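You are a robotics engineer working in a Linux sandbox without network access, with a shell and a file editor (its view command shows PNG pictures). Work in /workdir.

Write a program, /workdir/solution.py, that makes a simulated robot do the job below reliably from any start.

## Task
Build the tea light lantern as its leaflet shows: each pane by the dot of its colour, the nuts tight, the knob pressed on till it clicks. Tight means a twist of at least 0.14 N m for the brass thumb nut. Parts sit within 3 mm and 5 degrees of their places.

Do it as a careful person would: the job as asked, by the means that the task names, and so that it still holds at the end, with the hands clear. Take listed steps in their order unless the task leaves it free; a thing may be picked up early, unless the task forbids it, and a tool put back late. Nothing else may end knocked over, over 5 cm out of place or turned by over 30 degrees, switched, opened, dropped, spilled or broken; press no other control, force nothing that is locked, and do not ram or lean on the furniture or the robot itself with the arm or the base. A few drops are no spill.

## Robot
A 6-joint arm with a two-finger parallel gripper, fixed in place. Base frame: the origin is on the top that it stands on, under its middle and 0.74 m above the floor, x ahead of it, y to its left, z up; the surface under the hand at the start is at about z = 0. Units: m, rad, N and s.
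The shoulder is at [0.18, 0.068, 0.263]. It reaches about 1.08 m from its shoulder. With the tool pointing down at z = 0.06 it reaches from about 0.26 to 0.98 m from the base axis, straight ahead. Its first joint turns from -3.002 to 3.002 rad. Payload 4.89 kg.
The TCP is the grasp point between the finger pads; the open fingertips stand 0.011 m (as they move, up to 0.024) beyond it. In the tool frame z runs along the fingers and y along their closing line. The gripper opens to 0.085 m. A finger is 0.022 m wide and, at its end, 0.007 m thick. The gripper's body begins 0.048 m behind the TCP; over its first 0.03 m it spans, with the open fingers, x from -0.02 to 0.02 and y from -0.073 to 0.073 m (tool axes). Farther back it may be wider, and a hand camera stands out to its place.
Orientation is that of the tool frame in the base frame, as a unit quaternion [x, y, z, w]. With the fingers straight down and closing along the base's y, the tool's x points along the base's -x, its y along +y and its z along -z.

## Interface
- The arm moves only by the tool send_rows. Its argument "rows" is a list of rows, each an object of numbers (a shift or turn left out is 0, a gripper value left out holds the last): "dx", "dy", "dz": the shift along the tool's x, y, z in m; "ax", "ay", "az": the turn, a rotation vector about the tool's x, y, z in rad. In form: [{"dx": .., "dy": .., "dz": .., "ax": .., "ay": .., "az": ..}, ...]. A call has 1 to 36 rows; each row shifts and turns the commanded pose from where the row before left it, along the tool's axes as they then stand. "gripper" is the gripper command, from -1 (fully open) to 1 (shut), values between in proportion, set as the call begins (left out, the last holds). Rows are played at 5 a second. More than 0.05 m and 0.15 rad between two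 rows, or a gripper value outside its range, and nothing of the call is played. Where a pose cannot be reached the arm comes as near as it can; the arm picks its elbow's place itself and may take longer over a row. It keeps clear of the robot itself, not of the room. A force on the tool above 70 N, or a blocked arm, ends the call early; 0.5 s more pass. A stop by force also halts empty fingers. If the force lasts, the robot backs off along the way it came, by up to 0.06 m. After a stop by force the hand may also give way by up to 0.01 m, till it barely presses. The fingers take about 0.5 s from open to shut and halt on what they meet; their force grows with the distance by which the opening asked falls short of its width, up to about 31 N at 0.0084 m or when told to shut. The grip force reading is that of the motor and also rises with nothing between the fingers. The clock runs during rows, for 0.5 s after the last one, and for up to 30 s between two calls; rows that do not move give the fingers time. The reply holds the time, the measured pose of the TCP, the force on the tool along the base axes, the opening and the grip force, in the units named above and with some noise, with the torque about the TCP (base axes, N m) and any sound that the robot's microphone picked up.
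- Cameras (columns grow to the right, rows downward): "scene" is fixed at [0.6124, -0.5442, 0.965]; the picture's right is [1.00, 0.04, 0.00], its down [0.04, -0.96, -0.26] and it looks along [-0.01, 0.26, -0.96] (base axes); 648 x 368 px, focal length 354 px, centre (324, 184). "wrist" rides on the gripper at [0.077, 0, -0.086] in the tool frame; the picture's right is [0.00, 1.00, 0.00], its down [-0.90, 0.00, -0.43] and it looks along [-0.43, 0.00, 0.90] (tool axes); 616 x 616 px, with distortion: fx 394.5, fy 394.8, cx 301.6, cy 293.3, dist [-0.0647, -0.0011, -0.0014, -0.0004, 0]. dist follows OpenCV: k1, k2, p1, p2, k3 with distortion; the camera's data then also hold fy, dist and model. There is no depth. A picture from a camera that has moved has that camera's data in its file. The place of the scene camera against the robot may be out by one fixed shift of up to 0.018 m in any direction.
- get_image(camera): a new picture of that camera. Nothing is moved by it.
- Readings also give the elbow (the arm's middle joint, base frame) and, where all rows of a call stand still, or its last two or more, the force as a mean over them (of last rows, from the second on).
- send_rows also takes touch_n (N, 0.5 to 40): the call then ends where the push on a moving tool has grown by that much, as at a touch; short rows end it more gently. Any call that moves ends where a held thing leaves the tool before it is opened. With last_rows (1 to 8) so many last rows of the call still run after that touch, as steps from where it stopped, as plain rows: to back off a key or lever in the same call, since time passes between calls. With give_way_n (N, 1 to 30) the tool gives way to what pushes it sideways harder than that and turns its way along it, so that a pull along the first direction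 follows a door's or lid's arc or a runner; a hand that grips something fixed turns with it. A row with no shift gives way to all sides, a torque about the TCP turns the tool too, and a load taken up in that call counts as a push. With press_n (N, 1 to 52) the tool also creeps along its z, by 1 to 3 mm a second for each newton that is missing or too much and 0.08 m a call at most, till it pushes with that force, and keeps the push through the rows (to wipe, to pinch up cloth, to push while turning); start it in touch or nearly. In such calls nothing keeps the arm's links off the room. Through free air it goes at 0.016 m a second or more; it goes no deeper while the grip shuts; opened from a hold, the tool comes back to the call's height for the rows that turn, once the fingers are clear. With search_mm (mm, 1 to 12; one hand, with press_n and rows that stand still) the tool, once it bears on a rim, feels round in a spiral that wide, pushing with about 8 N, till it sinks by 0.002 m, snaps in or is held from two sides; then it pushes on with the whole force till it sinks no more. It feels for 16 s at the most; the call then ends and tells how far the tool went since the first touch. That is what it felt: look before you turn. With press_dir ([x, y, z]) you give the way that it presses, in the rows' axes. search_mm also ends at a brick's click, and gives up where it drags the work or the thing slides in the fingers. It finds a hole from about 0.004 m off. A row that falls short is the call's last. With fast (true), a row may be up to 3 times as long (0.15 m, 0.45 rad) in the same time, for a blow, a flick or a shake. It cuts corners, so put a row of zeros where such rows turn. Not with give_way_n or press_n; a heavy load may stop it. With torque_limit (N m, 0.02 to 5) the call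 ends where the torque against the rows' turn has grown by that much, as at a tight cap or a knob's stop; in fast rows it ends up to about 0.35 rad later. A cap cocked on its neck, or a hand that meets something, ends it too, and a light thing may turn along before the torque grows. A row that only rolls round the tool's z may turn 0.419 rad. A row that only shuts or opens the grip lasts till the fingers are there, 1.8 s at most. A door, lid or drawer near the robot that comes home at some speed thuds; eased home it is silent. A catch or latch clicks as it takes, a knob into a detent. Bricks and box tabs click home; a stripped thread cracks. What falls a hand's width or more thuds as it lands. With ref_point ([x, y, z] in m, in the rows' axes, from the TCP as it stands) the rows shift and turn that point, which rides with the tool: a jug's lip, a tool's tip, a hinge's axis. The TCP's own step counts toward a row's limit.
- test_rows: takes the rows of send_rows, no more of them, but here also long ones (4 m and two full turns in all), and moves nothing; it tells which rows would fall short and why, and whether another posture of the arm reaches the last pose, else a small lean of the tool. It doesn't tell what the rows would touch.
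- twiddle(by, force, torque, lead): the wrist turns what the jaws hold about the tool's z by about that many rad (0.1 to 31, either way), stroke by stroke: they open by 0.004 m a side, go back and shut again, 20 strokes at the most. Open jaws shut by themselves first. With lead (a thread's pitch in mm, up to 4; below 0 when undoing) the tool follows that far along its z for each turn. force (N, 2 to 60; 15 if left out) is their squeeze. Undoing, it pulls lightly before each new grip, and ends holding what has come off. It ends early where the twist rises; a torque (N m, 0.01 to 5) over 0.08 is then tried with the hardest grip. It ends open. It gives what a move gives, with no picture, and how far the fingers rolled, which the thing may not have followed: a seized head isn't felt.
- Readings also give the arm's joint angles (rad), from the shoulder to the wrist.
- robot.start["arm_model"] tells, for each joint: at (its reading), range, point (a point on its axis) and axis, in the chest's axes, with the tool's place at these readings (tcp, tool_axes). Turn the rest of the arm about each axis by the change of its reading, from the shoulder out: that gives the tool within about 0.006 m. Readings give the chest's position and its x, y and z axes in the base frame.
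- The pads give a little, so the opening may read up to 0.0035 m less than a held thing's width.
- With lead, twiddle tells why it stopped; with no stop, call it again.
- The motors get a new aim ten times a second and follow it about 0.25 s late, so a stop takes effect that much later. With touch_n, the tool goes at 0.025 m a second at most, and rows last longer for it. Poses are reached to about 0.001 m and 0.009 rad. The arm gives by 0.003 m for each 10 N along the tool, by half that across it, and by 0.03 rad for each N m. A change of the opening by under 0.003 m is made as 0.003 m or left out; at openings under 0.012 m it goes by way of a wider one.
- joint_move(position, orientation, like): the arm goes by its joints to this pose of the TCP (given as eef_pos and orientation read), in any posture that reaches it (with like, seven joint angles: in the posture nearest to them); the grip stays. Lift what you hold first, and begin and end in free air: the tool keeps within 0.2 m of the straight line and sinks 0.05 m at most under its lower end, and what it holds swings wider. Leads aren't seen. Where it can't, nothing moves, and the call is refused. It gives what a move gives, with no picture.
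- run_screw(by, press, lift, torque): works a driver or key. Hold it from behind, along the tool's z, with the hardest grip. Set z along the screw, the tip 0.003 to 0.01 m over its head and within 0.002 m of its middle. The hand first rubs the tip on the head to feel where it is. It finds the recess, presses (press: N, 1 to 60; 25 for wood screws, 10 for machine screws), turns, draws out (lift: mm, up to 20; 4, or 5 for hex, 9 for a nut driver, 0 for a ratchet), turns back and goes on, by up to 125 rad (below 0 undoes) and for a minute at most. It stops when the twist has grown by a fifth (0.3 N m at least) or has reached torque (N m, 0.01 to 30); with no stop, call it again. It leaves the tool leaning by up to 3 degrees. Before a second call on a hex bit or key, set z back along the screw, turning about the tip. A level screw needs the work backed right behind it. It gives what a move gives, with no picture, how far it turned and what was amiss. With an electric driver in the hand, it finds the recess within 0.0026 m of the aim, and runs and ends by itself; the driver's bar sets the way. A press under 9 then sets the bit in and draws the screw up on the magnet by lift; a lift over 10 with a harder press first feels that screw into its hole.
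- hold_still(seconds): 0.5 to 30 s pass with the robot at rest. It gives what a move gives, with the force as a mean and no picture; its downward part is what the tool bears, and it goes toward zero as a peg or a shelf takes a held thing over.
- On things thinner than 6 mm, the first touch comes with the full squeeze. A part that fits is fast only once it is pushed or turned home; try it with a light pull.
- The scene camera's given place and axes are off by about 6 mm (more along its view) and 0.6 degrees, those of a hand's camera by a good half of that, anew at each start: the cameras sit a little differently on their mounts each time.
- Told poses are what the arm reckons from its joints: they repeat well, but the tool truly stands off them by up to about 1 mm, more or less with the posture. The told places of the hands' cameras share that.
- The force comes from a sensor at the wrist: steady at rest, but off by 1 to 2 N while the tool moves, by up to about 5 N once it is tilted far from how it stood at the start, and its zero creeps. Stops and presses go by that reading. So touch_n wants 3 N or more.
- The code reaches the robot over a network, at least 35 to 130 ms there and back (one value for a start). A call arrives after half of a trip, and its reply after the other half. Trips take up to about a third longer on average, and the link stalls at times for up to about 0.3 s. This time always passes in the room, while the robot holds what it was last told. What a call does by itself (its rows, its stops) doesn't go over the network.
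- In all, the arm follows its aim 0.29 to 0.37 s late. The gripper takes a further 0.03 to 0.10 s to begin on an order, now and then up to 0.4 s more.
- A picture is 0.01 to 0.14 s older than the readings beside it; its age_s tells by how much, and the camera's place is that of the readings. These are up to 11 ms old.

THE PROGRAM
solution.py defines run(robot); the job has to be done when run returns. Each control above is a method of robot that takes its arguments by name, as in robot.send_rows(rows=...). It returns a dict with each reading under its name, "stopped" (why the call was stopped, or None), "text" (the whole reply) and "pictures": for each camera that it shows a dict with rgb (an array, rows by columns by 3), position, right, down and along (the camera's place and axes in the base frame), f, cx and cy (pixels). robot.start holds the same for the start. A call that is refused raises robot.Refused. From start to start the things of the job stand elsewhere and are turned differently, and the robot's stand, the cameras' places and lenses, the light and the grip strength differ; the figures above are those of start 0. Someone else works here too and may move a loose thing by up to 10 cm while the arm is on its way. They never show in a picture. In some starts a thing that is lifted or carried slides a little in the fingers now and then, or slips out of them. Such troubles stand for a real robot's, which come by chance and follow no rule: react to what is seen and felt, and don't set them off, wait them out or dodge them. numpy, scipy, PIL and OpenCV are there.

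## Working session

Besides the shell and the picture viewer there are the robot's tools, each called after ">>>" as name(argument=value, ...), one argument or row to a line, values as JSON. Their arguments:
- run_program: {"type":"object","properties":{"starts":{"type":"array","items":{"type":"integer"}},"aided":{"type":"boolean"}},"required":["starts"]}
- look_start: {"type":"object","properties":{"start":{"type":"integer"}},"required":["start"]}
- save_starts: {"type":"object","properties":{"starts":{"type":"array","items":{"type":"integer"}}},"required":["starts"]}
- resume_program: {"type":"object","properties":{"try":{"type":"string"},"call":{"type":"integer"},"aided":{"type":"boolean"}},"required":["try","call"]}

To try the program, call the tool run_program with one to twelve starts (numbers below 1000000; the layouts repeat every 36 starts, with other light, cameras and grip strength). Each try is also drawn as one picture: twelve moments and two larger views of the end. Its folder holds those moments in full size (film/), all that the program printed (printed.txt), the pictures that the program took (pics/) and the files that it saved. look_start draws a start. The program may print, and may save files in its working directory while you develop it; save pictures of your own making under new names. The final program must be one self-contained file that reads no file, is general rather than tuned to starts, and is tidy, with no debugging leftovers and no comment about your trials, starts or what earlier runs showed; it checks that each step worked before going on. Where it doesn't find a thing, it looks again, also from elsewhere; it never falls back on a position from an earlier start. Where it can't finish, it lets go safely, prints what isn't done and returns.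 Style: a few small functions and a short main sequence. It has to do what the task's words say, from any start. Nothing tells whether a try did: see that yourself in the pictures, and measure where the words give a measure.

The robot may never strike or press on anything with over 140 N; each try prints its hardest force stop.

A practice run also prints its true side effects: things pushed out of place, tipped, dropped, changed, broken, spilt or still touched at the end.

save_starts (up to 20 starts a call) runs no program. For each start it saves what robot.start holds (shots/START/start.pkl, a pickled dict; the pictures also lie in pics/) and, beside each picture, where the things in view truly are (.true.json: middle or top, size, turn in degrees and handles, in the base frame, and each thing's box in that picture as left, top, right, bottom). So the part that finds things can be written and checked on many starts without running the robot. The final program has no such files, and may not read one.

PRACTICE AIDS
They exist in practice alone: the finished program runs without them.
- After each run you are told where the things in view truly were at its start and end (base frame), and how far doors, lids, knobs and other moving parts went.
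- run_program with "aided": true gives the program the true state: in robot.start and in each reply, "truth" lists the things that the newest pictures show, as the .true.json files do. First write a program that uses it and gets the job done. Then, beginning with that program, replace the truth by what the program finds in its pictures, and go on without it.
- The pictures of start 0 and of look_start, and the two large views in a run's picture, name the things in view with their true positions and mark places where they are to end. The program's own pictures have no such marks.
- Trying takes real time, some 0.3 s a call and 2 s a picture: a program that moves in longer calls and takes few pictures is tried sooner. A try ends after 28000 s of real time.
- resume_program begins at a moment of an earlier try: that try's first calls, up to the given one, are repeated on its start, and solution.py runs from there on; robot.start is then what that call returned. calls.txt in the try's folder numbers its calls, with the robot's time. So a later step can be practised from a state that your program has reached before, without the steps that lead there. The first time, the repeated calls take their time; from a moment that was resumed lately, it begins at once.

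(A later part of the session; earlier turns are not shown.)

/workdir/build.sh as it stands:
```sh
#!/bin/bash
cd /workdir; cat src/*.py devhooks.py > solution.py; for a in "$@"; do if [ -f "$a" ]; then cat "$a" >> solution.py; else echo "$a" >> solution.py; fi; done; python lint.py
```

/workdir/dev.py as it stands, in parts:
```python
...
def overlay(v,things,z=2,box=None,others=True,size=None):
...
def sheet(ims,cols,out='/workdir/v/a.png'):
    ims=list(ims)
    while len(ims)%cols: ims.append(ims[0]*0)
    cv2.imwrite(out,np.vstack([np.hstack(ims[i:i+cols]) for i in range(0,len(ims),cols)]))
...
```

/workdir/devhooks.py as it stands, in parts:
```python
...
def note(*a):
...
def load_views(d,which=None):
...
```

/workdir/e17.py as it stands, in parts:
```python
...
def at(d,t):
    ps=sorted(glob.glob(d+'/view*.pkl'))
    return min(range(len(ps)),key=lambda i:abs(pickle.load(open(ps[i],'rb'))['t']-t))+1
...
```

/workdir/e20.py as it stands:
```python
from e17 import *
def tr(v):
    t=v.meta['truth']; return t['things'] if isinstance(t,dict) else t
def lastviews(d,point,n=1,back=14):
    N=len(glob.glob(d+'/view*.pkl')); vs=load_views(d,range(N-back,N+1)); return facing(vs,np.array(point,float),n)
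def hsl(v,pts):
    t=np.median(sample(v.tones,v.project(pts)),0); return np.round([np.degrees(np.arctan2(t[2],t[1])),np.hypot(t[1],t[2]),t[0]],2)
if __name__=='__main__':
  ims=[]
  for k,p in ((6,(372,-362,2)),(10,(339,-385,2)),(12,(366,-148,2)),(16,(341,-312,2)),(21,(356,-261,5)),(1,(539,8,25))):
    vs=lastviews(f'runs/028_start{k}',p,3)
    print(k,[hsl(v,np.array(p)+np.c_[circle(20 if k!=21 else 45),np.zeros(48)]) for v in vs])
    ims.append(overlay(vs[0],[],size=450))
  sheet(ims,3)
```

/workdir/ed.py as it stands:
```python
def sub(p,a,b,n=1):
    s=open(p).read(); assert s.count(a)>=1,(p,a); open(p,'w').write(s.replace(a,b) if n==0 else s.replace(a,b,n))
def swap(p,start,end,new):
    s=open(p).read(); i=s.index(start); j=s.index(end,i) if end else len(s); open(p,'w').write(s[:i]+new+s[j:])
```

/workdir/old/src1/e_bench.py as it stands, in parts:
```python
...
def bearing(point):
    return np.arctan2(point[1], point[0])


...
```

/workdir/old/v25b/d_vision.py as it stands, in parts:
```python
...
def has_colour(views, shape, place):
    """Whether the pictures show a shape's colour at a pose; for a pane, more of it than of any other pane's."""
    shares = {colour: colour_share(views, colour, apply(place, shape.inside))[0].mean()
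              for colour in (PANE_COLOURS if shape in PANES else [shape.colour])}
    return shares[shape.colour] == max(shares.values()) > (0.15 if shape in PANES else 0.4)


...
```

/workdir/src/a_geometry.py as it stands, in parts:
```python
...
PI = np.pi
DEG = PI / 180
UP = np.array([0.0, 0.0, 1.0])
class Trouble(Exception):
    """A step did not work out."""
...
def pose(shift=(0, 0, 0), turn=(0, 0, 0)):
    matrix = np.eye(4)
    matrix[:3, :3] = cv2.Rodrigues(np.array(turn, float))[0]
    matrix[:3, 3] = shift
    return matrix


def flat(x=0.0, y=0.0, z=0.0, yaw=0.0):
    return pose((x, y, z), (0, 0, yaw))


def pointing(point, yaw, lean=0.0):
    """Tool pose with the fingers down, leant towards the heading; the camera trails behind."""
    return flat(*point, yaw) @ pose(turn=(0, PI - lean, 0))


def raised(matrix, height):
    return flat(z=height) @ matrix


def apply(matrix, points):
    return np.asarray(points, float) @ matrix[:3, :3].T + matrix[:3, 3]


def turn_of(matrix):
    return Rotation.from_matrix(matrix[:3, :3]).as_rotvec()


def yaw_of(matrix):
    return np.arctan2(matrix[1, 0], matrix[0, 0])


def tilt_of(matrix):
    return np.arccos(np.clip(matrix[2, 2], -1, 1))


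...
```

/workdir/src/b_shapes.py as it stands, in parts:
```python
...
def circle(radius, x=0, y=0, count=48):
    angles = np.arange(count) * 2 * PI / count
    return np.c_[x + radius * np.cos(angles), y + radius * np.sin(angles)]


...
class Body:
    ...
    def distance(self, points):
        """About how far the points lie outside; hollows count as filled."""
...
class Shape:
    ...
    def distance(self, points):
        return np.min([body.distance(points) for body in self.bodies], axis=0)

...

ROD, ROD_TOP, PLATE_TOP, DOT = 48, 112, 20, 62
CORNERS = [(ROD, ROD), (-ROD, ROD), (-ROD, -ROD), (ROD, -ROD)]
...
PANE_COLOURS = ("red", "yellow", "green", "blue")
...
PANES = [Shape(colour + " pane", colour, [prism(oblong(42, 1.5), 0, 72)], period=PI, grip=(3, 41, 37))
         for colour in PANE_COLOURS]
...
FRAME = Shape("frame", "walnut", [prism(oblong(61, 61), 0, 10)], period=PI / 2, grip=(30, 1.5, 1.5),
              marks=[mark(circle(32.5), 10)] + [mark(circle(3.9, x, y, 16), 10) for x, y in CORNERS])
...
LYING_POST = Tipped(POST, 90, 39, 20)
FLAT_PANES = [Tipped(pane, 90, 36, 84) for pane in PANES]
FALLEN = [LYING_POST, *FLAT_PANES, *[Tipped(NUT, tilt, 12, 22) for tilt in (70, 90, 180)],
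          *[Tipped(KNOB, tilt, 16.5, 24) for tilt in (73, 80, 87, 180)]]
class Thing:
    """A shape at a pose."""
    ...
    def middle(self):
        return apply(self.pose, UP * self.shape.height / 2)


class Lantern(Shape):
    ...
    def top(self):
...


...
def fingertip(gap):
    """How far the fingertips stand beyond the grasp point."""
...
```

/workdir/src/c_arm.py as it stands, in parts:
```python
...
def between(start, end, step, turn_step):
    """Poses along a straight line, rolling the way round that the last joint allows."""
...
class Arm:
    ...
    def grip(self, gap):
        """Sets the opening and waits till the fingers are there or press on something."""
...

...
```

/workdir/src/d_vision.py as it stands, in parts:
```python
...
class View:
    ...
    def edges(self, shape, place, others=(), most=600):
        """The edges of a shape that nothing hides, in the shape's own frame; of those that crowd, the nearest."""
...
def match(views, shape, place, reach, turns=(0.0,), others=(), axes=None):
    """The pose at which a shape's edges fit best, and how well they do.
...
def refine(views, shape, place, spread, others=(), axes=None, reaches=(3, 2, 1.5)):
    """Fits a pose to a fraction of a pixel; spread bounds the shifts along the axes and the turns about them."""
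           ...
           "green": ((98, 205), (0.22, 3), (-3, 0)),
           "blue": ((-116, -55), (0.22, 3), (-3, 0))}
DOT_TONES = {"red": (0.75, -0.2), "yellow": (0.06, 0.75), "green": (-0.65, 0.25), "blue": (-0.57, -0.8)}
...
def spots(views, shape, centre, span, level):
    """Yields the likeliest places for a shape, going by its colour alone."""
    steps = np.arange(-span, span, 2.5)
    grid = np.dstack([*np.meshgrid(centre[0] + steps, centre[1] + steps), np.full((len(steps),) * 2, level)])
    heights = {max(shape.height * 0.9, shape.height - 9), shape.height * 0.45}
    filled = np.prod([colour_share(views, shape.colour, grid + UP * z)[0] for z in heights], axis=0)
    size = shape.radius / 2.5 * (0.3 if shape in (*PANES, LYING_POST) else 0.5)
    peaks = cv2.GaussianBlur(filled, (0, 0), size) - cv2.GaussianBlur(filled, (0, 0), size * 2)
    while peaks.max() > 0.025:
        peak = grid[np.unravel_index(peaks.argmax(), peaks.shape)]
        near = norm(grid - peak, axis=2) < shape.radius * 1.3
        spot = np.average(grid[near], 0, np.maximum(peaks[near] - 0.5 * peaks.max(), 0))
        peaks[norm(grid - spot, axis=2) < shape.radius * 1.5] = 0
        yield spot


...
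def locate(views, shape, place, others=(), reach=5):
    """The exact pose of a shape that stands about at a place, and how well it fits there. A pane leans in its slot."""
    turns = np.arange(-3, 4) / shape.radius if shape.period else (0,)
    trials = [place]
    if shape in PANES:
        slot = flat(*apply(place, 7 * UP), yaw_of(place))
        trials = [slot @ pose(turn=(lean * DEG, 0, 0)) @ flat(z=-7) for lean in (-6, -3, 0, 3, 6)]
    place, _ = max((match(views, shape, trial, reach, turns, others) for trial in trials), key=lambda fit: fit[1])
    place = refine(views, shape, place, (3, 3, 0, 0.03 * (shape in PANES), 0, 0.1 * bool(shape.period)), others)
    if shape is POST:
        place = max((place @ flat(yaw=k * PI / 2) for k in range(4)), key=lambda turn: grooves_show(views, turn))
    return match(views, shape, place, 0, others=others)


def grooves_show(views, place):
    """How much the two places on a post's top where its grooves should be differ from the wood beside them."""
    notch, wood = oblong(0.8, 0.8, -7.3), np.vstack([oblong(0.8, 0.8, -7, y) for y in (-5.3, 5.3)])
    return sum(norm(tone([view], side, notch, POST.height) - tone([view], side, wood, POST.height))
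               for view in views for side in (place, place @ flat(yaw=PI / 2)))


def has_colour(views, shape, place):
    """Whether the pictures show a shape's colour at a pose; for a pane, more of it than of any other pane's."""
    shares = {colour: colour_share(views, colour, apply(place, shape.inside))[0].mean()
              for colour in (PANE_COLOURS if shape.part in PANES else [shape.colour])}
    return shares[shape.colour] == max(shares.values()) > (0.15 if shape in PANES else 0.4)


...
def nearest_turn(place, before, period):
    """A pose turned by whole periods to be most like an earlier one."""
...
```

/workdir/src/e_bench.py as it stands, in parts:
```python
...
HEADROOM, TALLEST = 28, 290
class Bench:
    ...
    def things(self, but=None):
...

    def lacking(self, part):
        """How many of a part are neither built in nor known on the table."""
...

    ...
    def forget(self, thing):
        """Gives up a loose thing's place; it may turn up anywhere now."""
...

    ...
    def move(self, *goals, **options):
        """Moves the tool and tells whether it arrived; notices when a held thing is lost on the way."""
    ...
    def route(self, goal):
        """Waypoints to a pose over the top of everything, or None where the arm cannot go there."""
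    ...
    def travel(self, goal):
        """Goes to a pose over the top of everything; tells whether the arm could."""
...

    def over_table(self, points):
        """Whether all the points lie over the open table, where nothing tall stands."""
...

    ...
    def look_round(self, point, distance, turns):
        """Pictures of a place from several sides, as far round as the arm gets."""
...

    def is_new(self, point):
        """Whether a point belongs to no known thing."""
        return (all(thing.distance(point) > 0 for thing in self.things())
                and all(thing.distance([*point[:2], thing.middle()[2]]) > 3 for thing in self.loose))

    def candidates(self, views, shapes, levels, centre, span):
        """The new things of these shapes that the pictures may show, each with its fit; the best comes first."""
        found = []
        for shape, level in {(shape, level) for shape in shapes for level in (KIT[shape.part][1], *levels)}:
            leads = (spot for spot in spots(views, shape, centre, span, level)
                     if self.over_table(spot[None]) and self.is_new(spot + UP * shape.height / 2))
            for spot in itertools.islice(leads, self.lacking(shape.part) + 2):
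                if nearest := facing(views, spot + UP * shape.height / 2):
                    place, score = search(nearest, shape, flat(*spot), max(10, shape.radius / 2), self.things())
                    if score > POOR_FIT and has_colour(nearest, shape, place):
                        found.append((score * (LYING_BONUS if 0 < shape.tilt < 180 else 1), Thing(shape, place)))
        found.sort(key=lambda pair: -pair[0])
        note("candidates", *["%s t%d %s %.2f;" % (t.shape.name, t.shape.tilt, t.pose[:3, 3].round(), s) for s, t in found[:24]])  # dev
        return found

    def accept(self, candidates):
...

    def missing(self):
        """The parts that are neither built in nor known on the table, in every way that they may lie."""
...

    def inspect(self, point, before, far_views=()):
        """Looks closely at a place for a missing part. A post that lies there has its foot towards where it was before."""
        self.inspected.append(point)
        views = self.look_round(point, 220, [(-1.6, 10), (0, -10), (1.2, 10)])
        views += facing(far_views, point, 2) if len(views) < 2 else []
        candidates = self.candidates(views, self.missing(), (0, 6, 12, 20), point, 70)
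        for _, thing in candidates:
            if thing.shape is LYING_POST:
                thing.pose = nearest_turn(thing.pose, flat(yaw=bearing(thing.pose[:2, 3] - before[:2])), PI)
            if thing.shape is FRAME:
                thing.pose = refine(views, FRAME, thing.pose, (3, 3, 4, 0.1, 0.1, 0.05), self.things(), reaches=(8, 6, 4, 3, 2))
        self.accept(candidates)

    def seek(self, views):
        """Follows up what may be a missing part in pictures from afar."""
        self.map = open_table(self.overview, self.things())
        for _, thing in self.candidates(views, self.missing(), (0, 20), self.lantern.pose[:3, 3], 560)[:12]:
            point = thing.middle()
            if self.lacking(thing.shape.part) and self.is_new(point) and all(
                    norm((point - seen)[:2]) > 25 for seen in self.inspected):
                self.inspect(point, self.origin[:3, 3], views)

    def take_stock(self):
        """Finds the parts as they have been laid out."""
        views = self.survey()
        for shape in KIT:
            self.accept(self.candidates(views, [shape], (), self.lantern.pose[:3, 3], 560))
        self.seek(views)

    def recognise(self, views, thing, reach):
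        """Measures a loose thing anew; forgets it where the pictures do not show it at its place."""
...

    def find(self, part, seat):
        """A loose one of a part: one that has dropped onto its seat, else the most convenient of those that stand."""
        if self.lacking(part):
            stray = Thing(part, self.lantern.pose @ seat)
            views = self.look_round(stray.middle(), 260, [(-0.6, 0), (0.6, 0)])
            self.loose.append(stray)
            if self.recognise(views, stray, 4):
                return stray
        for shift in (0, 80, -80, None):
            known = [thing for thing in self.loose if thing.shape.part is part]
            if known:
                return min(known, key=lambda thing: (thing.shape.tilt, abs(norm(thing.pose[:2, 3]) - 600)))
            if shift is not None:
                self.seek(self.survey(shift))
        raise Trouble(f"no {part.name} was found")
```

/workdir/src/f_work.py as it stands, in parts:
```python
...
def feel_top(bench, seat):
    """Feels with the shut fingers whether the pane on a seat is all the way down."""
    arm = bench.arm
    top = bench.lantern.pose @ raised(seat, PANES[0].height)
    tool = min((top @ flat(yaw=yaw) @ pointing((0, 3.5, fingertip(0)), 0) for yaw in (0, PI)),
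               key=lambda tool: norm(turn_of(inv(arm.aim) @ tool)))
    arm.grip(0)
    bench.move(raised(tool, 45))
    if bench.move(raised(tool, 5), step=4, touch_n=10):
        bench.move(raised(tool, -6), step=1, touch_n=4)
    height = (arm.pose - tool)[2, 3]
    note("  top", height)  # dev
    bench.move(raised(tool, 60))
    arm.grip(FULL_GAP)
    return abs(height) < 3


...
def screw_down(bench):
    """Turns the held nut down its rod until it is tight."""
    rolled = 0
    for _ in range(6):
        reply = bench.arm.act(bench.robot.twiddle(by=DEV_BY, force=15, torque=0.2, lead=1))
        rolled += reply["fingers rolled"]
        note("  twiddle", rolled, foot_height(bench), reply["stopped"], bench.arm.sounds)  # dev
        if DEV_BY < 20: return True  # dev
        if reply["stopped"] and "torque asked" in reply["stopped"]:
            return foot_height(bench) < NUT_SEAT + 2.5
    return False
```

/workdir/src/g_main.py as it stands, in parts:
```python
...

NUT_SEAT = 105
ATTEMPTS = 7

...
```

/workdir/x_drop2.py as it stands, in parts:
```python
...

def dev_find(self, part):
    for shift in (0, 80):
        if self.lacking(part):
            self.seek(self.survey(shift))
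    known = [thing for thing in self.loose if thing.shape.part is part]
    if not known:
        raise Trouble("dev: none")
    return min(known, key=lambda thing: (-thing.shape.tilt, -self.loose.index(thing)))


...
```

```bash
cd /workdir && python - <<'E'
from ed import *
b='src/b_shapes.py'; d='src/d_vision.py'; e='src/e_bench.py'; f='src/f_work.py'; g='src/g_main.py'
sub(d,'''           "blue": ((-116, -55), (0.22, 3), (-3, 0))}''','''           "blue": ((-116, -55), (0.22, 3), (-3, 0)),
           "deep blue": ((-140, -110), (0.6, 3), (-3, 0))}''')
sub(b,"FALLEN = [LYING_POST,","FLAT_PANES[PANE_COLOURS.index(\"blue\")].colour = \"deep blue\"\nFALLEN = [LYING_POST,")
sub(d,"(PANE_COLOURS if shape.part in PANES else [shape.colour])}","(PANE_COLOURS if shape in PANES else [shape.colour])}")
sub(d,"    steps = np.arange(-span, span, 2.5)\n","    steps = np.arange(-span - shape.radius, span + shape.radius, 2.5)\n")
sub(d,'''def grooves_show(''','''def locate_aslant(views, shape, place, others):
    """The pose of a shape that may have fallen with one side propped up, and how well it fits there."""
    trials = [place]
    for turn in np.vstack([circle(degrees * DEG, count=8) for degrees in (7, 14, 22)]):
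        trial = place @ pose(turn=(*turn, 0))
        lowest = apply(trial, shape.edges[:, :3])[:, 2].min()
        trials.append(raised(trial, (place[2, 3] if shape in PANES else 0) - lowest))
    fits = [match(views, shape, trial, 10, np.arange(-3, 4) * 4 * DEG, others) for trial in trials]
    places = [refine(views, shape, place, (3, 3, 4, 0.1, 0.1, 0.05), others, reaches=(8, 6, 4, 3, 2))
              for place, _ in sorted(fits, key=lambda fit: -fit[1])[:3]]
    return max((match(views, shape, place, 0, others=others) for place in places), key=lambda fit: fit[1])


def grooves_show(''')
sub(f,'''    tool = min((top @ flat(yaw=yaw) @ pointing((0, 3.5, fingertip(0)), 0) for yaw in (0, PI)),
               key=lambda tool: norm(turn_of(inv(arm.aim) @ tool)))
    arm.grip(0)
    bench.move(raised(tool, 45))
''','''    tools = sorted((top @ flat(yaw=yaw) @ pointing((0, 3.5, fingertip(0)), 0) for yaw in (0, PI)),
                   key=lambda tool: norm(turn_of(inv(arm.aim) @ tool)))
    arm.grip(0)
    tool = next((tool for tool in tools if bench.travel(raised(tool, 45))), None)
    if tool is None:
        raise Trouble("the top of the pane is out of reach")
''')
E
cat > e21.py <<'E'
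from e20 import *
ims=[]
for k,t,sh,pl,name in ((1,310,LYING_POST,flat(543.9,14.2,0,127.8*DEG),'post'),(12,489,FLAT_PANES[0],flat(422.3,-342.1,20,155.2*DEG),'red'),(12,615,FLAT_PANES[0],flat(433.2,-342.1,12,166.8*DEG),'red'),(21,964,PANES[3],flat(825.5,-370.2,12,147*DEG),'blue')):
    d=f'runs/028_start{k}'; n=at(d,t); vs=load_views(d,[n-2,n-1,n]); oth=vs[-1].things+[vs[-1].lantern]
    t0=time.time(); p,s=locate_aslant(vs,sh,pl,oth)
    print(k,match(vs,sh,pl,0,others=oth)[1],s,Thing(sh,p).middle(),tilt_of(p)/DEG,yaw_of(p)/DEG,time.time()-t0,[(x['centre'],x['tilt'],x['yaw']) for x in tr(vs[-1]) if name in x['name'] and norm(np.array(x['centre'])*1000-p[:3,3])<60])
    for v in vs: ims.append(overlay(v,[Thing(sh,p)],box=Thing(sh,p),size=300))
sheet(ims,6)
E
python e21.py
```

```text
1 0.41548749584608186 0.6125923648637154 [539.71   8.07  25.51] 25.49989264152431 138.8735544787171 2.8439064025878906 [([0.539, 0.008, 0.025], 65, 141.0)]
12 0.37124902915754177 0.8032104875960971 [ 420.6  -340.84   13.81] 22.518723899944238 155.15061613060507 2.404960870742798 [([0.42, -0.341, 0.014], 111, 65.0)]
12 0.41706781092916145 0.7759079415398318 [ 430.99 -341.96   12.82] 17.817748139741973 166.13785211070532 2.2262611389160156 [([0.431, -0.342, 0.012], 107, 76.0)]
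21 0.41966355201934336 0.664214801859135 [ 830.02 -372.35   51.93] 10.862426218751402 145.14086307556204 2.063929557800293 [([0.83, -0.373, 0.049], 11, -35.0)]
```

View /workdir/v/a.png

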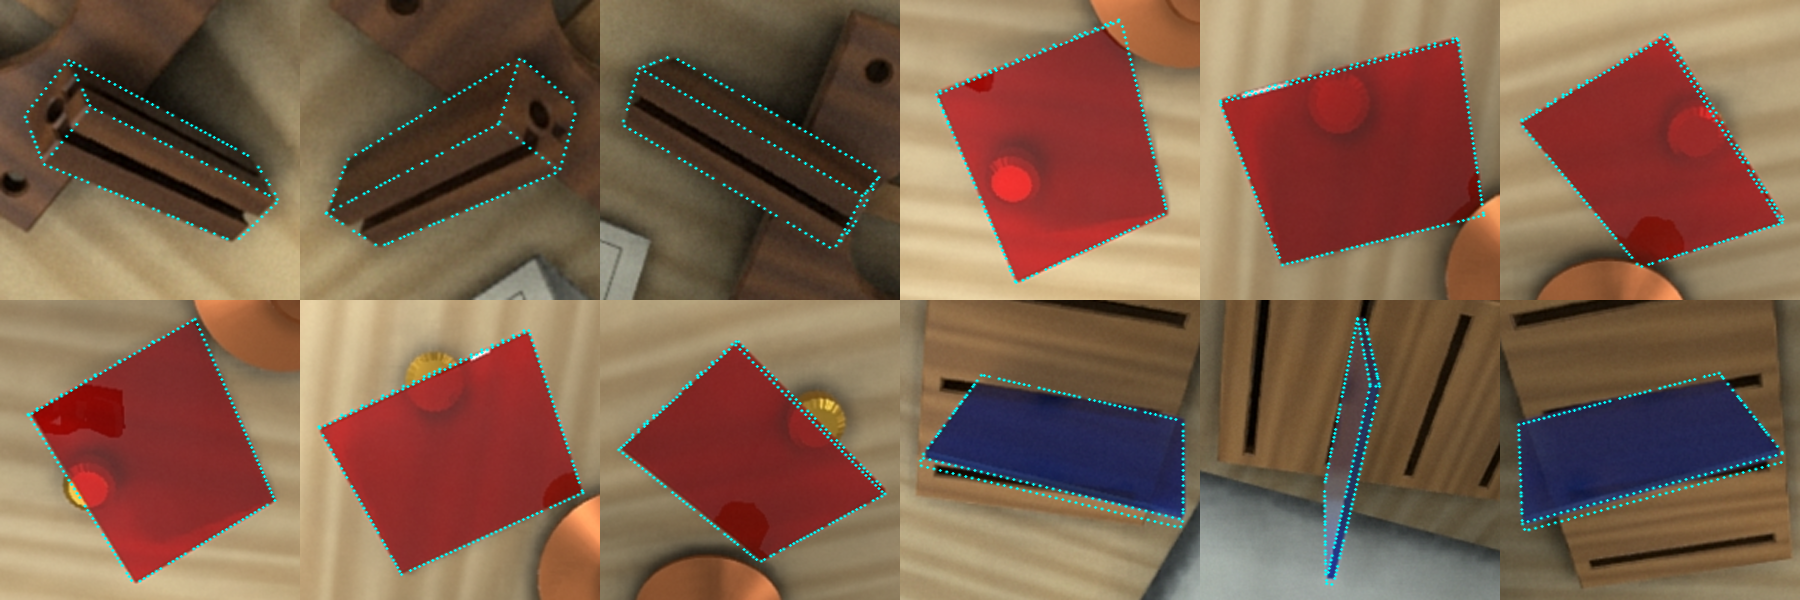

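```bash
cd /workdir && python - <<'E'
from ed import *
b='src/b_shapes.py'; d='src/d_vision.py'; e='src/e_bench.py'; f='src/f_work.py'; g='src/g_main.py'
sub(d,"slot = flat(*apply(place, 7 * UP), yaw_of(place))\n","slot = flat(*apply(place, 7 * UP), yaw_of(place)) @ pose(turn=(0, -np.arcsin(place[2, 0]), 0))\n")
swap(e,"        candidates = self.candidates(views, self.missing(), (0, 6, 12, 20), point, 70)","    def seek(",'''        candidates = self.candidates(views, self.missing(), (0, 6, 12, PLATE_TOP, FRAME_TOP), point, 60)
        for shape in (LYING_POST, FRAME, *PANES, *FLAT_PANES):
            if places := [thing.pose for _, thing in candidates if thing.shape is shape]:
                place, score = locate_aslant(views, shape, places[0], self.things())
                note("  aslant", shape.name, place[:3, 3], tilt_of(place) / DEG, score)  # dev
                candidates.append((score - 0.04, Thing(shape, place)))
        for _, thing in candidates:
            if thing.shape is LYING_POST:
                thing.pose = nearest_turn(thing.pose, flat(yaw=bearing(thing.pose[:2, 3] - before[:2])), PI)
        self.accept(sorted(candidates, key=lambda pair: -pair[0]))

''')
sub(e,"self.missing(), (0, 20), self.lantern.pose[:3, 3], 560)","self.missing(), (0, PLATE_TOP, FRAME_TOP), self.lantern.pose[:3, 3], 520)")
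sub(e,"(), self.lantern.pose[:3, 3], 560)","(), self.lantern.pose[:3, 3], 540)")
sub(e,"if self.over_table(spot[None]) and self.is_new(","if self.has_footing(spot) and self.is_new(")
sub(e,'''    def is_new(self, point):''','''    def has_footing(self, point):
        """Whether a thing could stand at a point: low over the table, or on top of the lantern."""
        return self.over_table(point[None]) if point[2] < FRAME_TOP else self.lantern.distance(point - 4 * UP) < 0

    def is_new(self, point):''')
sub(b,"ROD, ROD_TOP, PLATE_TOP, DOT = 48, 112, 20, 62","ROD, ROD_TOP, PLATE_TOP, FRAME_TOP, DOT = 48, 112, 20, 105, 62")
sub(g,"NUT_SEAT = 105\n","")
sub(g,"NUT_SEAT","FRAME_TOP",0); sub(f,"NUT_SEAT","FRAME_TOP",0)
swap(e,"    def find(self, part, seat):","        for shift in (0, 80, -80, None):",'''    def find(self, part, seat):
        """A loose one of a part: one that has dropped onto its seat, else the nearest, and one that stands if any does."""
        stray = Thing(part, self.lantern.pose @ seat)
        if self.lacking(part):
            views = self.look_round(stray.middle(), 260, [(-0.6, 0), (0.6, 0)])
            self.loose.append(stray)
            if self.recognise(views, stray, 4):
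                return stray
''')
sub(e,"abs(norm(thing.pose[:2, 3]) - 600)))","norm(thing.middle() - stray.middle())))")
E
grep -n "def find(" -A18 src/e_bench.py; sed -i 's/^def dev_find(self, part):/def dev_find(self, part, seat):/' x_drop2.py
cat > x_drop4.py <<'E'


def dev_drop(bench, rng):
    """Lets go at a random point of the way to the seat, like a slip."""
    thing = bench.held
    goal = bench.lantern.pose @ raised(bench.dev_seat, bench.lantern.shape.top() + HEADROOM - bench.dev_seat[2, 3]) @ inv(bench.hold)
    way = bench.route(goal)
    poses = [p for a, b in zip(way, way[1:]) for p in between(a, b, 10, 0.04)]
    k = int(rng.uniform(0.15, 1.0) * len(poses))
    bench.move(way[0], *poses[:k:4], poses[k])
    note("drop at", (bench.arm.pose @ bench.hold)[:3, 3], (inv(bench.lantern.pose) @ bench.arm.pose @ bench.hold)[:3, 3])
    bench.held = None
    bench.forget(thing)
    bench.arm.grip(thing.shape.grip[0] + 10)
    bench.robot.hold_still(seconds=1)


_take = take
_dropped = []
_carry_out = carry_out


def take(bench, part, seat):
    turned_seat = _take(bench, part, seat)
    key = (part.name, seat[0, 3], seat[1, 3])
    rng = np.random.default_rng(int(abs(bench.lantern.pose[0, 3]) * 10) + len(_dropped))
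    if key not in _dropped:
        _dropped.append(key)
        if rng.uniform() < DEV_SHARE.get(part.name.split()[-1], 0):
            bench.dev_seat = turned_seat
            dev_drop(bench, rng)
            raise Trouble("DROPPED " + part.name)
    return turned_seat
E
./build.sh x_drop4.py DEV_BY=1 DEV_MOST=20 'DEV_SHARE=dict(coaster=.3,holder=.3,light=.3,post=.25,pane=.25,frame=.3,nut=.3,cowl=.5,knob=.7)'
```

```text
274:    def find(self, part, seat):
275-        """A loose one of a part: one that has dropped onto its seat, else the nearest, and one that stands if any does."""
276-        stray = Thing(part, self.lantern.pose @ seat)
277-        if self.lacking(part):
278-            views = self.look_round(stray.middle(), 260, [(-0.6, 0), (0.6, 0)])
279-            self.loose.append(stray)
280-            if self.recognise(views, stray, 4):
281-                return stray
282-        for shift in (0, 80, -80, None):
283-            known = [thing for thing in self.loose if thing.shape.part is part]
284-            if known:
285-                return min(known, key=lambda thing: (thing.shape.tilt, norm(thing.middle() - stray.middle())))
286-            if shift is not None:
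287-                self.seek(self.survey(shift))
288-        raise Trouble(f"no {part.name} was found")
unused []
```

>>> run_program(
  starts=[1,6,10,14,18,20,23,26,28,30],
  aided=true,
)

```text
start 1: the program ran to its end; ended at 1381 s after 1050 calls; force stops 0; side effects: none; picture: runs/029_start1/film.png
truly, at the start (base frame, m): slate lantern base middle [0.569, -0.275, 0.056], turned -55.0 degrees; cork coaster middle [0.238, -0.187, 0.007], turned 45.0 degrees; tea light holder middle [0.294, -0.315, 0.007], turned 22.0 degrees; white tea light middle [0.516, -0.092, 0.014], turned -118.0 degrees; grooved post middle [0.445, -0.332, 0.039], turned -134.0 degrees; grooved post middle [0.409, -0.292, 0.039], turned -50.0 degrees; grooved post middle [0.542, -0.038, 0.039], turned 110.0 degrees; grooved post middle [0.381, -0.006, 0.039], turned -142.0 degrees; red pane middle [0.78, -0.441, 0.042], turned -47.0 degrees; yellow pane middle [0.719, -0.497, 0.042], turned -47.0 degrees; green pane middle [0.81, -0.414, 0.042], turned -47.0 degrees; blue pane middle [0.748, -0.47, 0.042], turned -47.0 degrees; top frame middle [0.488, 0.067, 0.017], turned -39.0 degrees; copper vent cowl middle [0.64, -0.123, 0.025], turned 43.0 degrees; brass thumb nut middle [0.561, -0.473, 0.009], turned 170.0 degrees; brass thumb nut middle [0.655, -0.376, 0.009], turned -43.0 degrees
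truly, at the end (base frame, m): slate lantern base middle [0.569, -0.275, 0.056], turned -55.0 degrees; grooved post middle [0.502, -0.263, 0.056], turned 124.0 degrees; grooved post middle [0.581, -0.208, 0.056], turned 36.0 degrees; grooved post middle [0.558, -0.342, 0.056], turned -144.0 degrees; red pane middle [0.53, -0.302, 0.057], turned -55.0 degrees; blue pane middle [0.541, -0.237, 0.057], turned 35.0 degrees; top frame middle [0.57, -0.275, 0.1], turned -55.0 degrees; copper vent cowl middle [0.569, -0.275, 0.123], turned -27.0 degrees; brass thumb nut middle [0.558, -0.342, 0.12], turned 117.0 degrees; brass thumb nut middle [0.502, -0.264, 0.12], turned -142.0 degrees; brass thumb nut middle [0.581, -0.208, 0.12], turned 176.0 degrees; brass thumb nut middle [0.636, -0.286, 0.12], turned -35.0 degrees; wooden knob middle [0.569, -0.275, 0.153], turned 69.0 degrees; pane rack middle [0.764, -0.456, 0.01], turned -47.0 degrees; lantern leaflet middle [0.807, -0.038, 0.133], turned -45.0 degrees; frame rest middle [0.489, 0.067, 0.006], turned -39.0 degrees
The lantern is built.

start 6: the program ran to its end; ended at 1455 s after 1031 calls; force stops 0; side effects: none; picture: runs/029_start6/film.png
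truly, at the start (base frame, m): slate lantern base middle [0.619, -0.477, 0.056], turned 37.0 degrees; cork coaster middle [0.393, -0.232, 0.007], turned -33.0 degrees; tea light holder middle [0.448, -0.321, 0.007], turned -179.0 degrees; white tea light middle [0.776, -0.251, 0.014], turned -51.0 degrees; grooved post middle [0.494, -0.278, 0.039], turned 7.0 degrees; grooved post middle [0.732, -0.165, 0.039], turned -153.0 degrees; grooved post middle [0.518, -0.403, 0.039], turned -170.0 degrees; red pane middle [0.892, -0.586, 0.042], turned -49.0 degrees; yellow pane middle [0.829, -0.641, 0.042], turned -49.0 degrees; green pane middle [0.922, -0.56, 0.042], turned -49.0 degrees; blue pane middle [0.859, -0.615, 0.042], turned -49.0 degrees; top frame middle [0.588, -0.168, 0.017], turned -49.0 degrees; copper vent cowl middle [0.714, -0.331, 0.025], turned -9.0 degrees; brass thumb nut middle [0.773, -0.537, 0.009], turned 70.0 degrees; brass thumb nut middle [0.744, -0.442, 0.009], turned -84.0 degrees; brass thumb nut middle [0.82, -0.289, 0.009], turned -175.0 degrees
truly, at the end (base frame, m): slate lantern base middle [0.619, -0.477, 0.056], turned 38.0 degrees; grooved post middle [0.61, -0.544, 0.056], turned -144.0 degrees; grooved post middle [0.552, -0.467, 0.056], turned 128.0 degrees; grooved post middle [0.628, -0.409, 0.056], turned 38.0 degrees; green pane middle [0.59, -0.438, 0.057], turned 37.0 degrees; blue pane middle [0.581, -0.506, 0.057], turned -52.0 degrees; top frame middle [0.619, -0.476, 0.1], turned -52.0 degrees; copper vent cowl middle [0.619, -0.476, 0.123], turned 149.0 degrees; brass thumb nut middle [0.628, -0.409, 0.12], turned 19.0 degrees; brass thumb nut middle [0.61, -0.544, 0.12], turned -99.0 degrees; brass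 thumb nut middle [0.686, -0.485, 0.12], turned 28.0 degrees; brass thumb nut middle [0.552, -0.468, 0.12], turned -102.0 degrees; wooden knob middle [0.619, -0.476, 0.153], turned -54.0 degrees; pane rack middle [0.872, -0.604, 0.01], turned -48.0 degrees; frame rest middle [0.588, -0.168, 0.006], turned -49.0 degrees
The lantern is built.

start 10: the program crashed; ended at 668 s after 473 calls; force stops 0; side effects: none; picture: runs/029_start10/film.png
truly, at the start (base frame, m): slate lantern base middle [0.486, -0.198, 0.056], turned 152.0 degrees; cork coaster middle [0.358, -0.04, 0.007], turned 96.0 degrees; tea light holder middle [0.305, -0.19, 0.007], turned 126.0 degrees; white tea light middle [0.64, -0.081, 0.014], turned 110.0 degrees; grooved post middle [0.717, -0.09, 0.039], turned 11.0 degrees; grooved post middle [0.33, -0.113, 0.039], turned 107.0 degrees; grooved post middle [0.658, -0.214, 0.039], turned -140.0 degrees; grooved post middle [0.444, -0.028, 0.039], turned -137.0 degrees; red pane middle [0.797, -0.383, 0.042], turned -46.0 degrees; yellow pane middle [0.737, -0.441, 0.042], turned -46.0 degrees; green pane middle [0.826, -0.355, 0.042], turned -46.0 degrees; blue pane middle [0.766, -0.413, 0.042], turned -46.0 degrees; top frame middle [0.502, 0.043, 0.017], turned -43.0 degrees; copper vent cowl middle [0.788, -0.212, 0.025], turned -51.0 degrees; brass thumb nut middle [0.632, -0.469, 0.009], turned -158.0 degrees; brass thumb nut middle [0.698, -0.298, 0.009], turned -168.0 degrees
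truly, at the end (base frame, m): slate lantern base middle [0.486, -0.198, 0.056], turned 152.0 degrees; cork coaster middle [0.485, -0.198, 0.023], turned 53.0 degrees; tea light holder middle [0.485, -0.198, 0.032], turned -82.0 degrees; white tea light middle [0.484, -0.198, 0.042], turned 38.0 degrees; grooved post middle [0.551, -0.179, 0.056], turned -26.0 degrees; grooved post middle [0.421, -0.217, 0.056], turned 152.0 degrees; grooved post middle [0.505, -0.264, 0.056], turned -119.0 degrees; grooved post middle [0.466, -0.133, 0.056], turned 61.0 degrees; red pane middle [0.53, -0.175, 0.061], turned -111.0 degrees; yellow pane middle [0.737, -0.441, 0.042], turned -46.0 degrees; green pane middle [0.826, -0.355, 0.042], turned -46.0 degrees; blue pane middle [0.766, -0.413, 0.042], turned -46.0 degrees; top frame middle [0.502, 0.043, 0.017], turned -43.0 degrees; copper vent cowl middle [0.788, -0.212, 0.025], turned -51.0 degrees; brass thumb nut middle [0.632, -0.469, 0.009], turned -158.0 degrees; brass thumb nut middle [0.698, -0.298, 0.009], turned -168.0 degrees
dev stop: no red pane was found

start 14: the program crashed; ended at 261 s after 252 calls; force stops 0; side effects: none; picture: runs/029_start14/film.png
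truly, at the start (base frame, m): slate lantern base middle [0.203, -0.642, 0.056], turned -98.0 degrees; cork coaster middle [0.025, -0.41, 0.007], turned 113.0 degrees; tea light holder middle [0.016, -0.705, 0.007], turned 61.0 degrees; white tea light middle [0.33, -0.534, 0.014], turned -92.0 degrees; grooved post middle [0.265, -0.327, 0.039], turned -76.0 degrees; grooved post middle [0.198, -0.312, 0.039], turned -83.0 degrees; grooved post middle [0.065, -0.581, 0.039], turned 151.0 degrees; grooved post middle [0.002, -0.562, 0.039], turned 158.0 degrees; red pane middle [0.107, -0.894, 0.042], turned -84.0 degrees; yellow pane middle [0.024, -0.903, 0.042], turned -84.0 degrees; green pane middle [0.147, -0.889, 0.042], turned -84.0 degrees; blue pane middle [0.064, -0.898, 0.042], turned -84.0 degrees; top frame middle [0.346, -0.427, 0.017], turned -85.0 degrees; copper vent cowl middle [0.364, -0.638, 0.025], turned -108.0 degrees; brass thumb nut middle [0.09, -0.792, 0.009], turned 140.0 degrees; brass thumb nut middle [0.201, -0.778, 0.009], turned -99.0 degrees
truly, at the end (base frame, m): slate lantern base middle [0.203, -0.642, 0.056], turned -98.0 degrees; cork coaster middle [0.204, -0.642, 0.024], turned -138.0 degrees; tea light holder middle [0.184, -0.649, 0.036], turned 67.0 degrees; white tea light middle [0.33, -0.534, 0.014], turned -92.0 degrees; grooved post middle [0.265, -0.327, 0.039], turned -76.0 degrees; grooved post middle [0.198, -0.312, 0.039], turned -83.0 degrees; grooved post middle [0.065, -0.581, 0.039], turned 151.0 degrees; grooved post middle [0.002, -0.562, 0.039], turned 158.0 degrees; red pane middle [0.107, -0.894, 0.042], turned -84.0 degrees; yellow pane middle [0.024, -0.903, 0.042], turned -84.0 degrees;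 green pane middle [0.147, -0.889, 0.042], turned -84.0 degrees; blue pane middle [0.064, -0.898, 0.042], turned -84.0 degrees; top frame middle [0.346, -0.427, 0.017], turned -85.0 degrees; copper vent cowl middle [0.364, -0.638, 0.025], turned -108.0 degrees; brass thumb nut middle [0.09, -0.792, 0.009], turned 140.0 degrees; brass thumb nut middle [0.201, -0.778, 0.009], turned -99.0 degrees
dev stop: no holder was found

start 18: the program ran to its end; ended at 1031 s after 752 calls; force stops 0; side effects: none; picture: runs/029_start18/film.png
truly, at the start (base frame, m): slate lantern base middle [0.629, -0.255, 0.056], turned -45.0 degrees; cork coaster middle [0.671, -0.444, 0.007], turned -62.0 degrees; tea light holder middle [0.455, -0.243, 0.007], turned -53.0 degrees; white tea light middle [0.641, -0.037, 0.014], turned -52.0 degrees; grooved post middle [0.6, -0.074, 0.039], turned -60.0 degrees; grooved post middle [0.471, -0.08, 0.039], turned -160.0 degrees; grooved post middle [0.574, -0.132, 0.039], turned 50.0 degrees; grooved post middle [0.442, -0.027, 0.039], turned 142.0 degrees; red pane middle [0.794, -0.487, 0.042], turned -46.0 degrees; yellow pane middle [0.734, -0.545, 0.042], turned -46.0 degrees; green pane middle [0.823, -0.459, 0.042], turned -46.0 degrees; blue pane middle [0.763, -0.517, 0.042], turned -46.0 degrees; top frame middle [0.532, 0.017, 0.017], turned -40.0 degrees; copper vent cowl middle [0.687, -0.122, 0.025], turned 126.0 degrees; brass thumb nut middle [0.507, -0.437, 0.009], turned -45.0 degrees; brass thumb nut middle [0.71, -0.355, 0.009], turned 104.0 degrees
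truly, at the end (base frame, m): slate lantern base middle [0.629, -0.254, 0.056], turned -45.0 degrees; grooved post middle [0.562, -0.254, 0.056], turned 135.0 degrees; grooved post middle [0.63, -0.322, 0.056], turned -137.0 degrees; grooved post middle [0.63, -0.186, 0.056], turned 46.0 degrees; red pane middle [0.596, -0.287, 0.057], turned -45.0 degrees; blue pane middle [0.596, -0.22, 0.057], turned 45.0 degrees; top frame middle [0.63, -0.254, 0.1], turned -45.0 degrees; copper vent cowl middle [0.63, -0.254, 0.123], turned 81.0 degrees; brass thumb nut middle [0.562, -0.254, 0.12], turned -87.0 degrees; brass thumb nut middle [0.697, -0.254, 0.12], turned 2.0 degrees; brass thumb nut middle [0.629, -0.186, 0.12], turned 148.0 degrees; brass thumb nut middle [0.63, -0.322, 0.12], turned 40.0 degrees; wooden knob middle [0.63, -0.254, 0.153], turned 169.0 degrees; lantern leaflet middle [0.86, -0.044, 0.133], turned -44.0 degrees; pane rack middle [0.778, -0.502, 0.01], turned -46.0 degrees; frame rest middle [0.531, 0.017, 0.006], turned -41.0 degrees
The lantern is built.

start 20: the program crashed; ended at 830 s after 594 calls; force stops 0; side effects: none; picture: runs/029_start20/film.png
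truly, at the start (base frame, m): slate lantern base middle [0.506, -0.293, 0.056], turned 62.0 degrees; cork coaster middle [0.366, -0.208, 0.007], turned -115.0 degrees; tea light holder middle [0.357, -0.068, 0.007], turned -154.0 degrees; white tea light middle [0.445, -0.085, 0.014], turned -35.0 degrees; grooved post middle [0.558, -0.039, 0.039], turned 97.0 degrees; grooved post middle [0.319, -0.26, 0.039], turned -32.0 degrees; grooved post middle [0.629, -0.094, 0.039], turned -72.0 degrees; grooved post middle [0.632, -0.021, 0.039], turned -32.0 degrees; red pane middle [0.786, -0.425, 0.042], turned -42.0 degrees; yellow pane middle [0.73, -0.487, 0.042], turned -42.0 degrees; green pane middle [0.812, -0.395, 0.042], turned -42.0 degrees; blue pane middle [0.757, -0.457, 0.042], turned -42.0 degrees; top frame middle [0.487, 0.094, 0.017], turned -48.0 degrees; copper vent cowl middle [0.676, -0.201, 0.025], turned 171.0 degrees; brass thumb nut middle [0.551, -0.431, 0.009], turned -128.0 degrees; brass thumb nut middle [0.716, -0.327, 0.009], turned -40.0 degrees
truly, at the end (base frame, m): slate lantern base middle [0.505, -0.293, 0.056], turned 61.0 degrees; cork coaster middle [0.506, -0.293, 0.023], turned -159.0 degrees; tea light holder middle [0.505, -0.293, 0.032], turned -138.0 degrees; white tea light middle [0.505, -0.292, 0.042], turned -34.0 degrees; grooved post middle [0.525, -0.358, 0.056], turned -119.0 degrees; grooved post middle [0.487, -0.228, 0.056], turned 63.0 degrees; grooved post middle [0.441, -0.312, 0.056], turned 151.0 degrees; grooved post middle [0.571, -0.273, 0.056], turned -29.0 degrees; red pane middle [0.548, -0.315, 0.057], turned -119.0 degrees; yellow pane middle [0.529, -0.251, 0.057], turned -29.0 degrees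; green pane middle [0.492, -0.346, 0.059], turned -180.0 degrees; blue pane middle [0.756, -0.458, 0.042], turned -42.0 degrees; top frame middle [0.487, 0.094, 0.017], turned -48.0 degrees; copper vent cowl middle [0.676, -0.201, 0.025], turned 171.0 degrees; brass thumb nut middle [0.551, -0.431, 0.009], turned -128.0 degrees; brass thumb nut middle [0.716, -0.327, 0.009], turned -40.0 degrees
dev stop: no green pane was found

start 23: the program ran to its end; ended at 532 s after 390 calls; force stops 0; side effects: none; picture: runs/029_start23/film.png
truly, at the start (base frame, m): slate lantern base middle [0.636, -0.268, 0.056], turned 54.0 degrees; cork coaster middle [0.482, -0.389, 0.007], turned -176.0 degrees; tea light holder middle [0.49, -0.213, 0.007], turned 86.0 degrees; white tea light middle [0.672, -0.075, 0.014], turned -142.0 degrees; grooved post middle [0.378, -0.087, 0.039], turned 135.0 degrees; grooved post middle [0.324, -0.046, 0.039], turned -98.0 degrees; grooved post middle [0.461, -0.299, 0.039], turned 125.0 degrees; grooved post middle [0.479, -0.137, 0.039], turned -15.0 degrees; red pane middle [0.812, -0.452, 0.042], turned -38.0 degrees; yellow pane middle [0.761, -0.518, 0.042], turned -38.0 degrees; green pane middle [0.837, -0.421, 0.042], turned -38.0 degrees; blue pane middle [0.785, -0.486, 0.042], turned -38.0 degrees; top frame middle [0.529, 0.022, 0.017], turned -50.0 degrees; copper vent cowl middle [0.712, -0.142, 0.025], turned 45.0 degrees; brass thumb nut middle [0.644, -0.489, 0.009], turned 155.0 degrees; brass thumb nut middle [0.718, -0.422, 0.009], turned 59.0 degrees
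truly, at the end (base frame, m): slate lantern base middle [0.636, -0.268, 0.056], turned 54.0 degrees; cork coaster middle [0.637, -0.269, 0.024], turned -121.0 degrees; tea light holder middle [0.637, -0.269, 0.032], turned 86.0 degrees; white tea light middle [0.665, -0.243, 0.043], turned -81.0 degrees; grooved post middle [0.378, -0.087, 0.039], turned 135.0 degrees; grooved post middle [0.324, -0.046, 0.039], turned -98.0 degrees; grooved post middle [0.461, -0.299, 0.039], turned 125.0 degrees; grooved post middle [0.479, -0.137, 0.039], turned -15.0 degrees; red pane middle [0.812, -0.452, 0.042], turned -38.0 degrees; yellow pane middle [0.761, -0.518, 0.042], turned -38.0 degrees; green pane middle [0.837, -0.421, 0.042], turned -38.0 degrees; blue pane middle [0.785, -0.486, 0.042], turned -38.0 degrees; top frame middle [0.529, 0.022, 0.017], turned -50.0 degrees; copper vent cowl middle [0.712, -0.142, 0.025], turned 45.0 degrees; brass thumb nut middle [0.644, -0.489, 0.009], turned 155.0 degrees; brass thumb nut middle [0.718, -0.422, 0.009], turned 59.0 degrees
Not done: the tea light has gone from its place, so the lantern has only 2 of its parts.

start 26: the program crashed; ended at 965 s after 719 calls; force stops 0; side effects: none; picture: runs/029_start26/film.png
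truly, at the start (base frame, m): slate lantern base middle [0.643, -0.326, 0.056], turned -48.0 degrees; cork coaster middle [0.468, -0.342, 0.007], turned 133.0 degrees; tea light holder middle [0.3, -0.334, 0.007], turned 21.0 degrees; white tea light middle [0.65, -0.163, 0.014], turned -61.0 degrees; grooved post middle [0.57, -0.149, 0.039], turned -134.0 degrees; grooved post middle [0.554, -0.442, 0.039], turned -7.0 degrees; grooved post middle [0.511, -0.189, 0.039], turned 63.0 degrees; grooved post middle [0.717, -0.237, 0.039], turned 161.0 degrees; red pane middle [0.808, -0.545, 0.042], turned -52.0 degrees; yellow pane middle [0.741, -0.596, 0.042], turned -52.0 degrees; green pane middle [0.839, -0.52, 0.042], turned -52.0 degrees; blue pane middle [0.773, -0.572, 0.042], turned -52.0 degrees; top frame middle [0.519, -0.041, 0.017], turned -43.0 degrees; copper vent cowl middle [0.396, -0.095, 0.025], turned 151.0 degrees; brass thumb nut middle [0.495, -0.445, 0.009], turned -57.0 degrees; brass thumb nut middle [0.719, -0.442, 0.009], turned 89.0 degrees
truly, at the end (base frame, m): slate lantern base middle [0.643, -0.323, 0.056], turned -49.0 degrees; grooved post middle [0.711, -0.328, 0.056], turned -49.0 degrees; grooved post middle [0.576, -0.318, 0.056], turned 132.0 degrees; grooved post middle [0.639, -0.391, 0.056], turned -140.0 degrees; grooved post middle [0.648, -0.255, 0.056], turned 41.0 degrees; red pane middle [0.608, -0.355, 0.057], turned -49.0 degrees; yellow pane middle [0.675, -0.36, 0.057], turned 41.0 degrees; green pane middle [0.679, -0.292, 0.057], turned -49.0 degrees; blue pane middle [0.612, -0.286, 0.057], turned 41.0 degrees; top frame middle [0.644, -0.323, 0.1], turned -49.0 degrees; copper vent cowl middle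 [0.396, -0.095, 0.025], turned 151.0 degrees; brass thumb nut middle [0.576, -0.319, 0.12], turned -102.0 degrees; brass thumb nut middle [0.648, -0.256, 0.12], turned -32.0 degrees; brass thumb nut middle [0.639, -0.391, 0.12], turned -72.0 degrees; wooden knob middle [0.832, -0.376, 0.013], turned -149.0 degrees; pane rack middle [0.791, -0.558, 0.01], turned -52.0 degrees
dev stop: no nut was found

start 28: the program ran to its end; ended at 639 s after 458 calls; force stops 0; side effects: none; picture: runs/029_start28/film.png
truly, at the start (base frame, m): slate lantern base middle [0.64, -0.331, 0.056], turned -49.0 degrees; cork coaster middle [0.409, -0.379, 0.007], turned 167.0 degrees; tea light holder middle [0.541, -0.441, 0.007], turned 106.0 degrees; white tea light middle [0.589, -0.171, 0.014], turned 70.0 degrees; grooved post middle [0.462, -0.2, 0.039], turned -166.0 degrees; grooved post middle [0.51, -0.224, 0.039], turned 86.0 degrees; grooved post middle [0.352, -0.271, 0.039], turned 104.0 degrees; grooved post middle [0.769, -0.253, 0.039], turned -109.0 degrees; red pane middle [0.826, -0.515, 0.042], turned -41.0 degrees; yellow pane middle [0.771, -0.578, 0.042], turned -41.0 degrees; green pane middle [0.852, -0.484, 0.042], turned -41.0 degrees; blue pane middle [0.797, -0.548, 0.042], turned -41.0 degrees; top frame middle [0.497, -0.056, 0.017], turned -12.0 degrees; copper vent cowl middle [0.699, -0.196, 0.025], turned 130.0 degrees; brass thumb nut middle [0.662, -0.533, 0.009], turned 29.0 degrees; brass thumb nut middle [0.676, -0.458, 0.009], turned 12.0 degrees
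truly, at the end (base frame, m): slate lantern base middle [0.64, -0.331, 0.056], turned -49.0 degrees; cork coaster middle [0.64, -0.332, 0.023], turned 177.0 degrees; tea light holder middle [0.64, -0.331, 0.032], turned 119.0 degrees; white tea light middle [0.64, -0.332, 0.042], turned 31.0 degrees; grooved post middle [0.583, -0.261, 0.01], turned -52.0 degrees; grooved post middle [0.572, -0.326, 0.056], turned 131.0 degrees; grooved post middle [0.634, -0.399, 0.056], turned -140.0 degrees; grooved post middle [0.645, -0.264, 0.056], turned 41.0 degrees; red pane middle [0.826, -0.515, 0.042], turned -41.0 degrees; yellow pane middle [0.771, -0.578, 0.042], turned -41.0 degrees; green pane middle [0.852, -0.484, 0.042], turned -41.0 degrees; blue pane middle [0.797, -0.548, 0.042], turned -41.0 degrees; top frame middle [0.497, -0.056, 0.017], turned -12.0 degrees; copper vent cowl middle [0.699, -0.196, 0.025], turned 130.0 degrees; brass thumb nut middle [0.662, -0.533, 0.009], turned 29.0 degrees; brass thumb nut middle [0.563, -0.555, 0.009], turned 88.0 degrees
Not done: the post is out of reach, so the lantern has only 6 of its parts.

start 30: the program ran to its end; ended at 1413 s after 1037 calls; force stops 0; side effects: none; picture: runs/029_start30/film.png
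truly, at the start (base frame, m): slate lantern base middle [0.689, -0.311, 0.056], turned -51.0 degrees; cork coaster middle [0.349, -0.142, 0.007], turned 24.0 degrees; tea light holder middle [0.605, -0.467, 0.007], turned -79.0 degrees; white tea light middle [0.671, -0.165, 0.014], turned -40.0 degrees; grooved post middle [0.514, -0.2, 0.039], turned 11.0 degrees; grooved post middle [0.564, 0.048, 0.039], turned 169.0 degrees; grooved post middle [0.739, -0.13, 0.039], turned -170.0 degrees; grooved post middle [0.465, -0.309, 0.039], turned 140.0 degrees; red pane middle [0.861, -0.468, 0.042], turned -43.0 degrees; yellow pane middle [0.803, -0.53, 0.042], turned -43.0 degrees; green pane middle [0.888, -0.439, 0.042], turned -43.0 degrees; blue pane middle [0.831, -0.5, 0.042], turned -43.0 degrees; top frame middle [0.589, -0.087, 0.017], turned -59.0 degrees; copper vent cowl middle [0.804, -0.205, 0.025], turned 129.0 degrees; brass thumb nut middle [0.754, -0.58, 0.009], turned 165.0 degrees; brass thumb nut middle [0.778, -0.391, 0.009], turned -19.0 degrees
truly, at the end (base frame, m): slate lantern base middle [0.688, -0.311, 0.056], turned -52.0 degrees; grooved post middle [0.68, -0.378, 0.056], turned -142.0 degrees; grooved post middle [0.696, -0.244, 0.056], turned 39.0 degrees; grooved post middle [0.62, -0.303, 0.056], turned 127.0 degrees; red pane middle [0.65, -0.34, 0.057], turned -52.0 degrees; blue pane middle [0.659, -0.273, 0.057], turned 38.0 degrees; top frame middle [0.688, -0.311, 0.1], turned -52.0 degrees; copper vent cowl middle [0.689, -0.312, 0.123], turned 79.0 degrees; brass thumb nut middle [0.68, -0.378, 0.12], turned 101.0 degrees; brass thumb nut middle [0.755, -0.319, 0.12], turned 134.0 degrees; brass thumb nut middle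 [0.696, -0.243, 0.12], turned -154.0 degrees; brass thumb nut middle [0.62, -0.303, 0.12], turned 76.0 degrees; wooden knob middle [0.689, -0.312, 0.153], turned 60.0 degrees; pane rack middle [0.846, -0.484, 0.01], turned -43.0 degrees; lantern leaflet middle [0.925, -0.1, 0.133], turned -45.0 degrees; frame rest middle [0.589, -0.087, 0.006], turned -59.0 degrees
The lantern is built.
```

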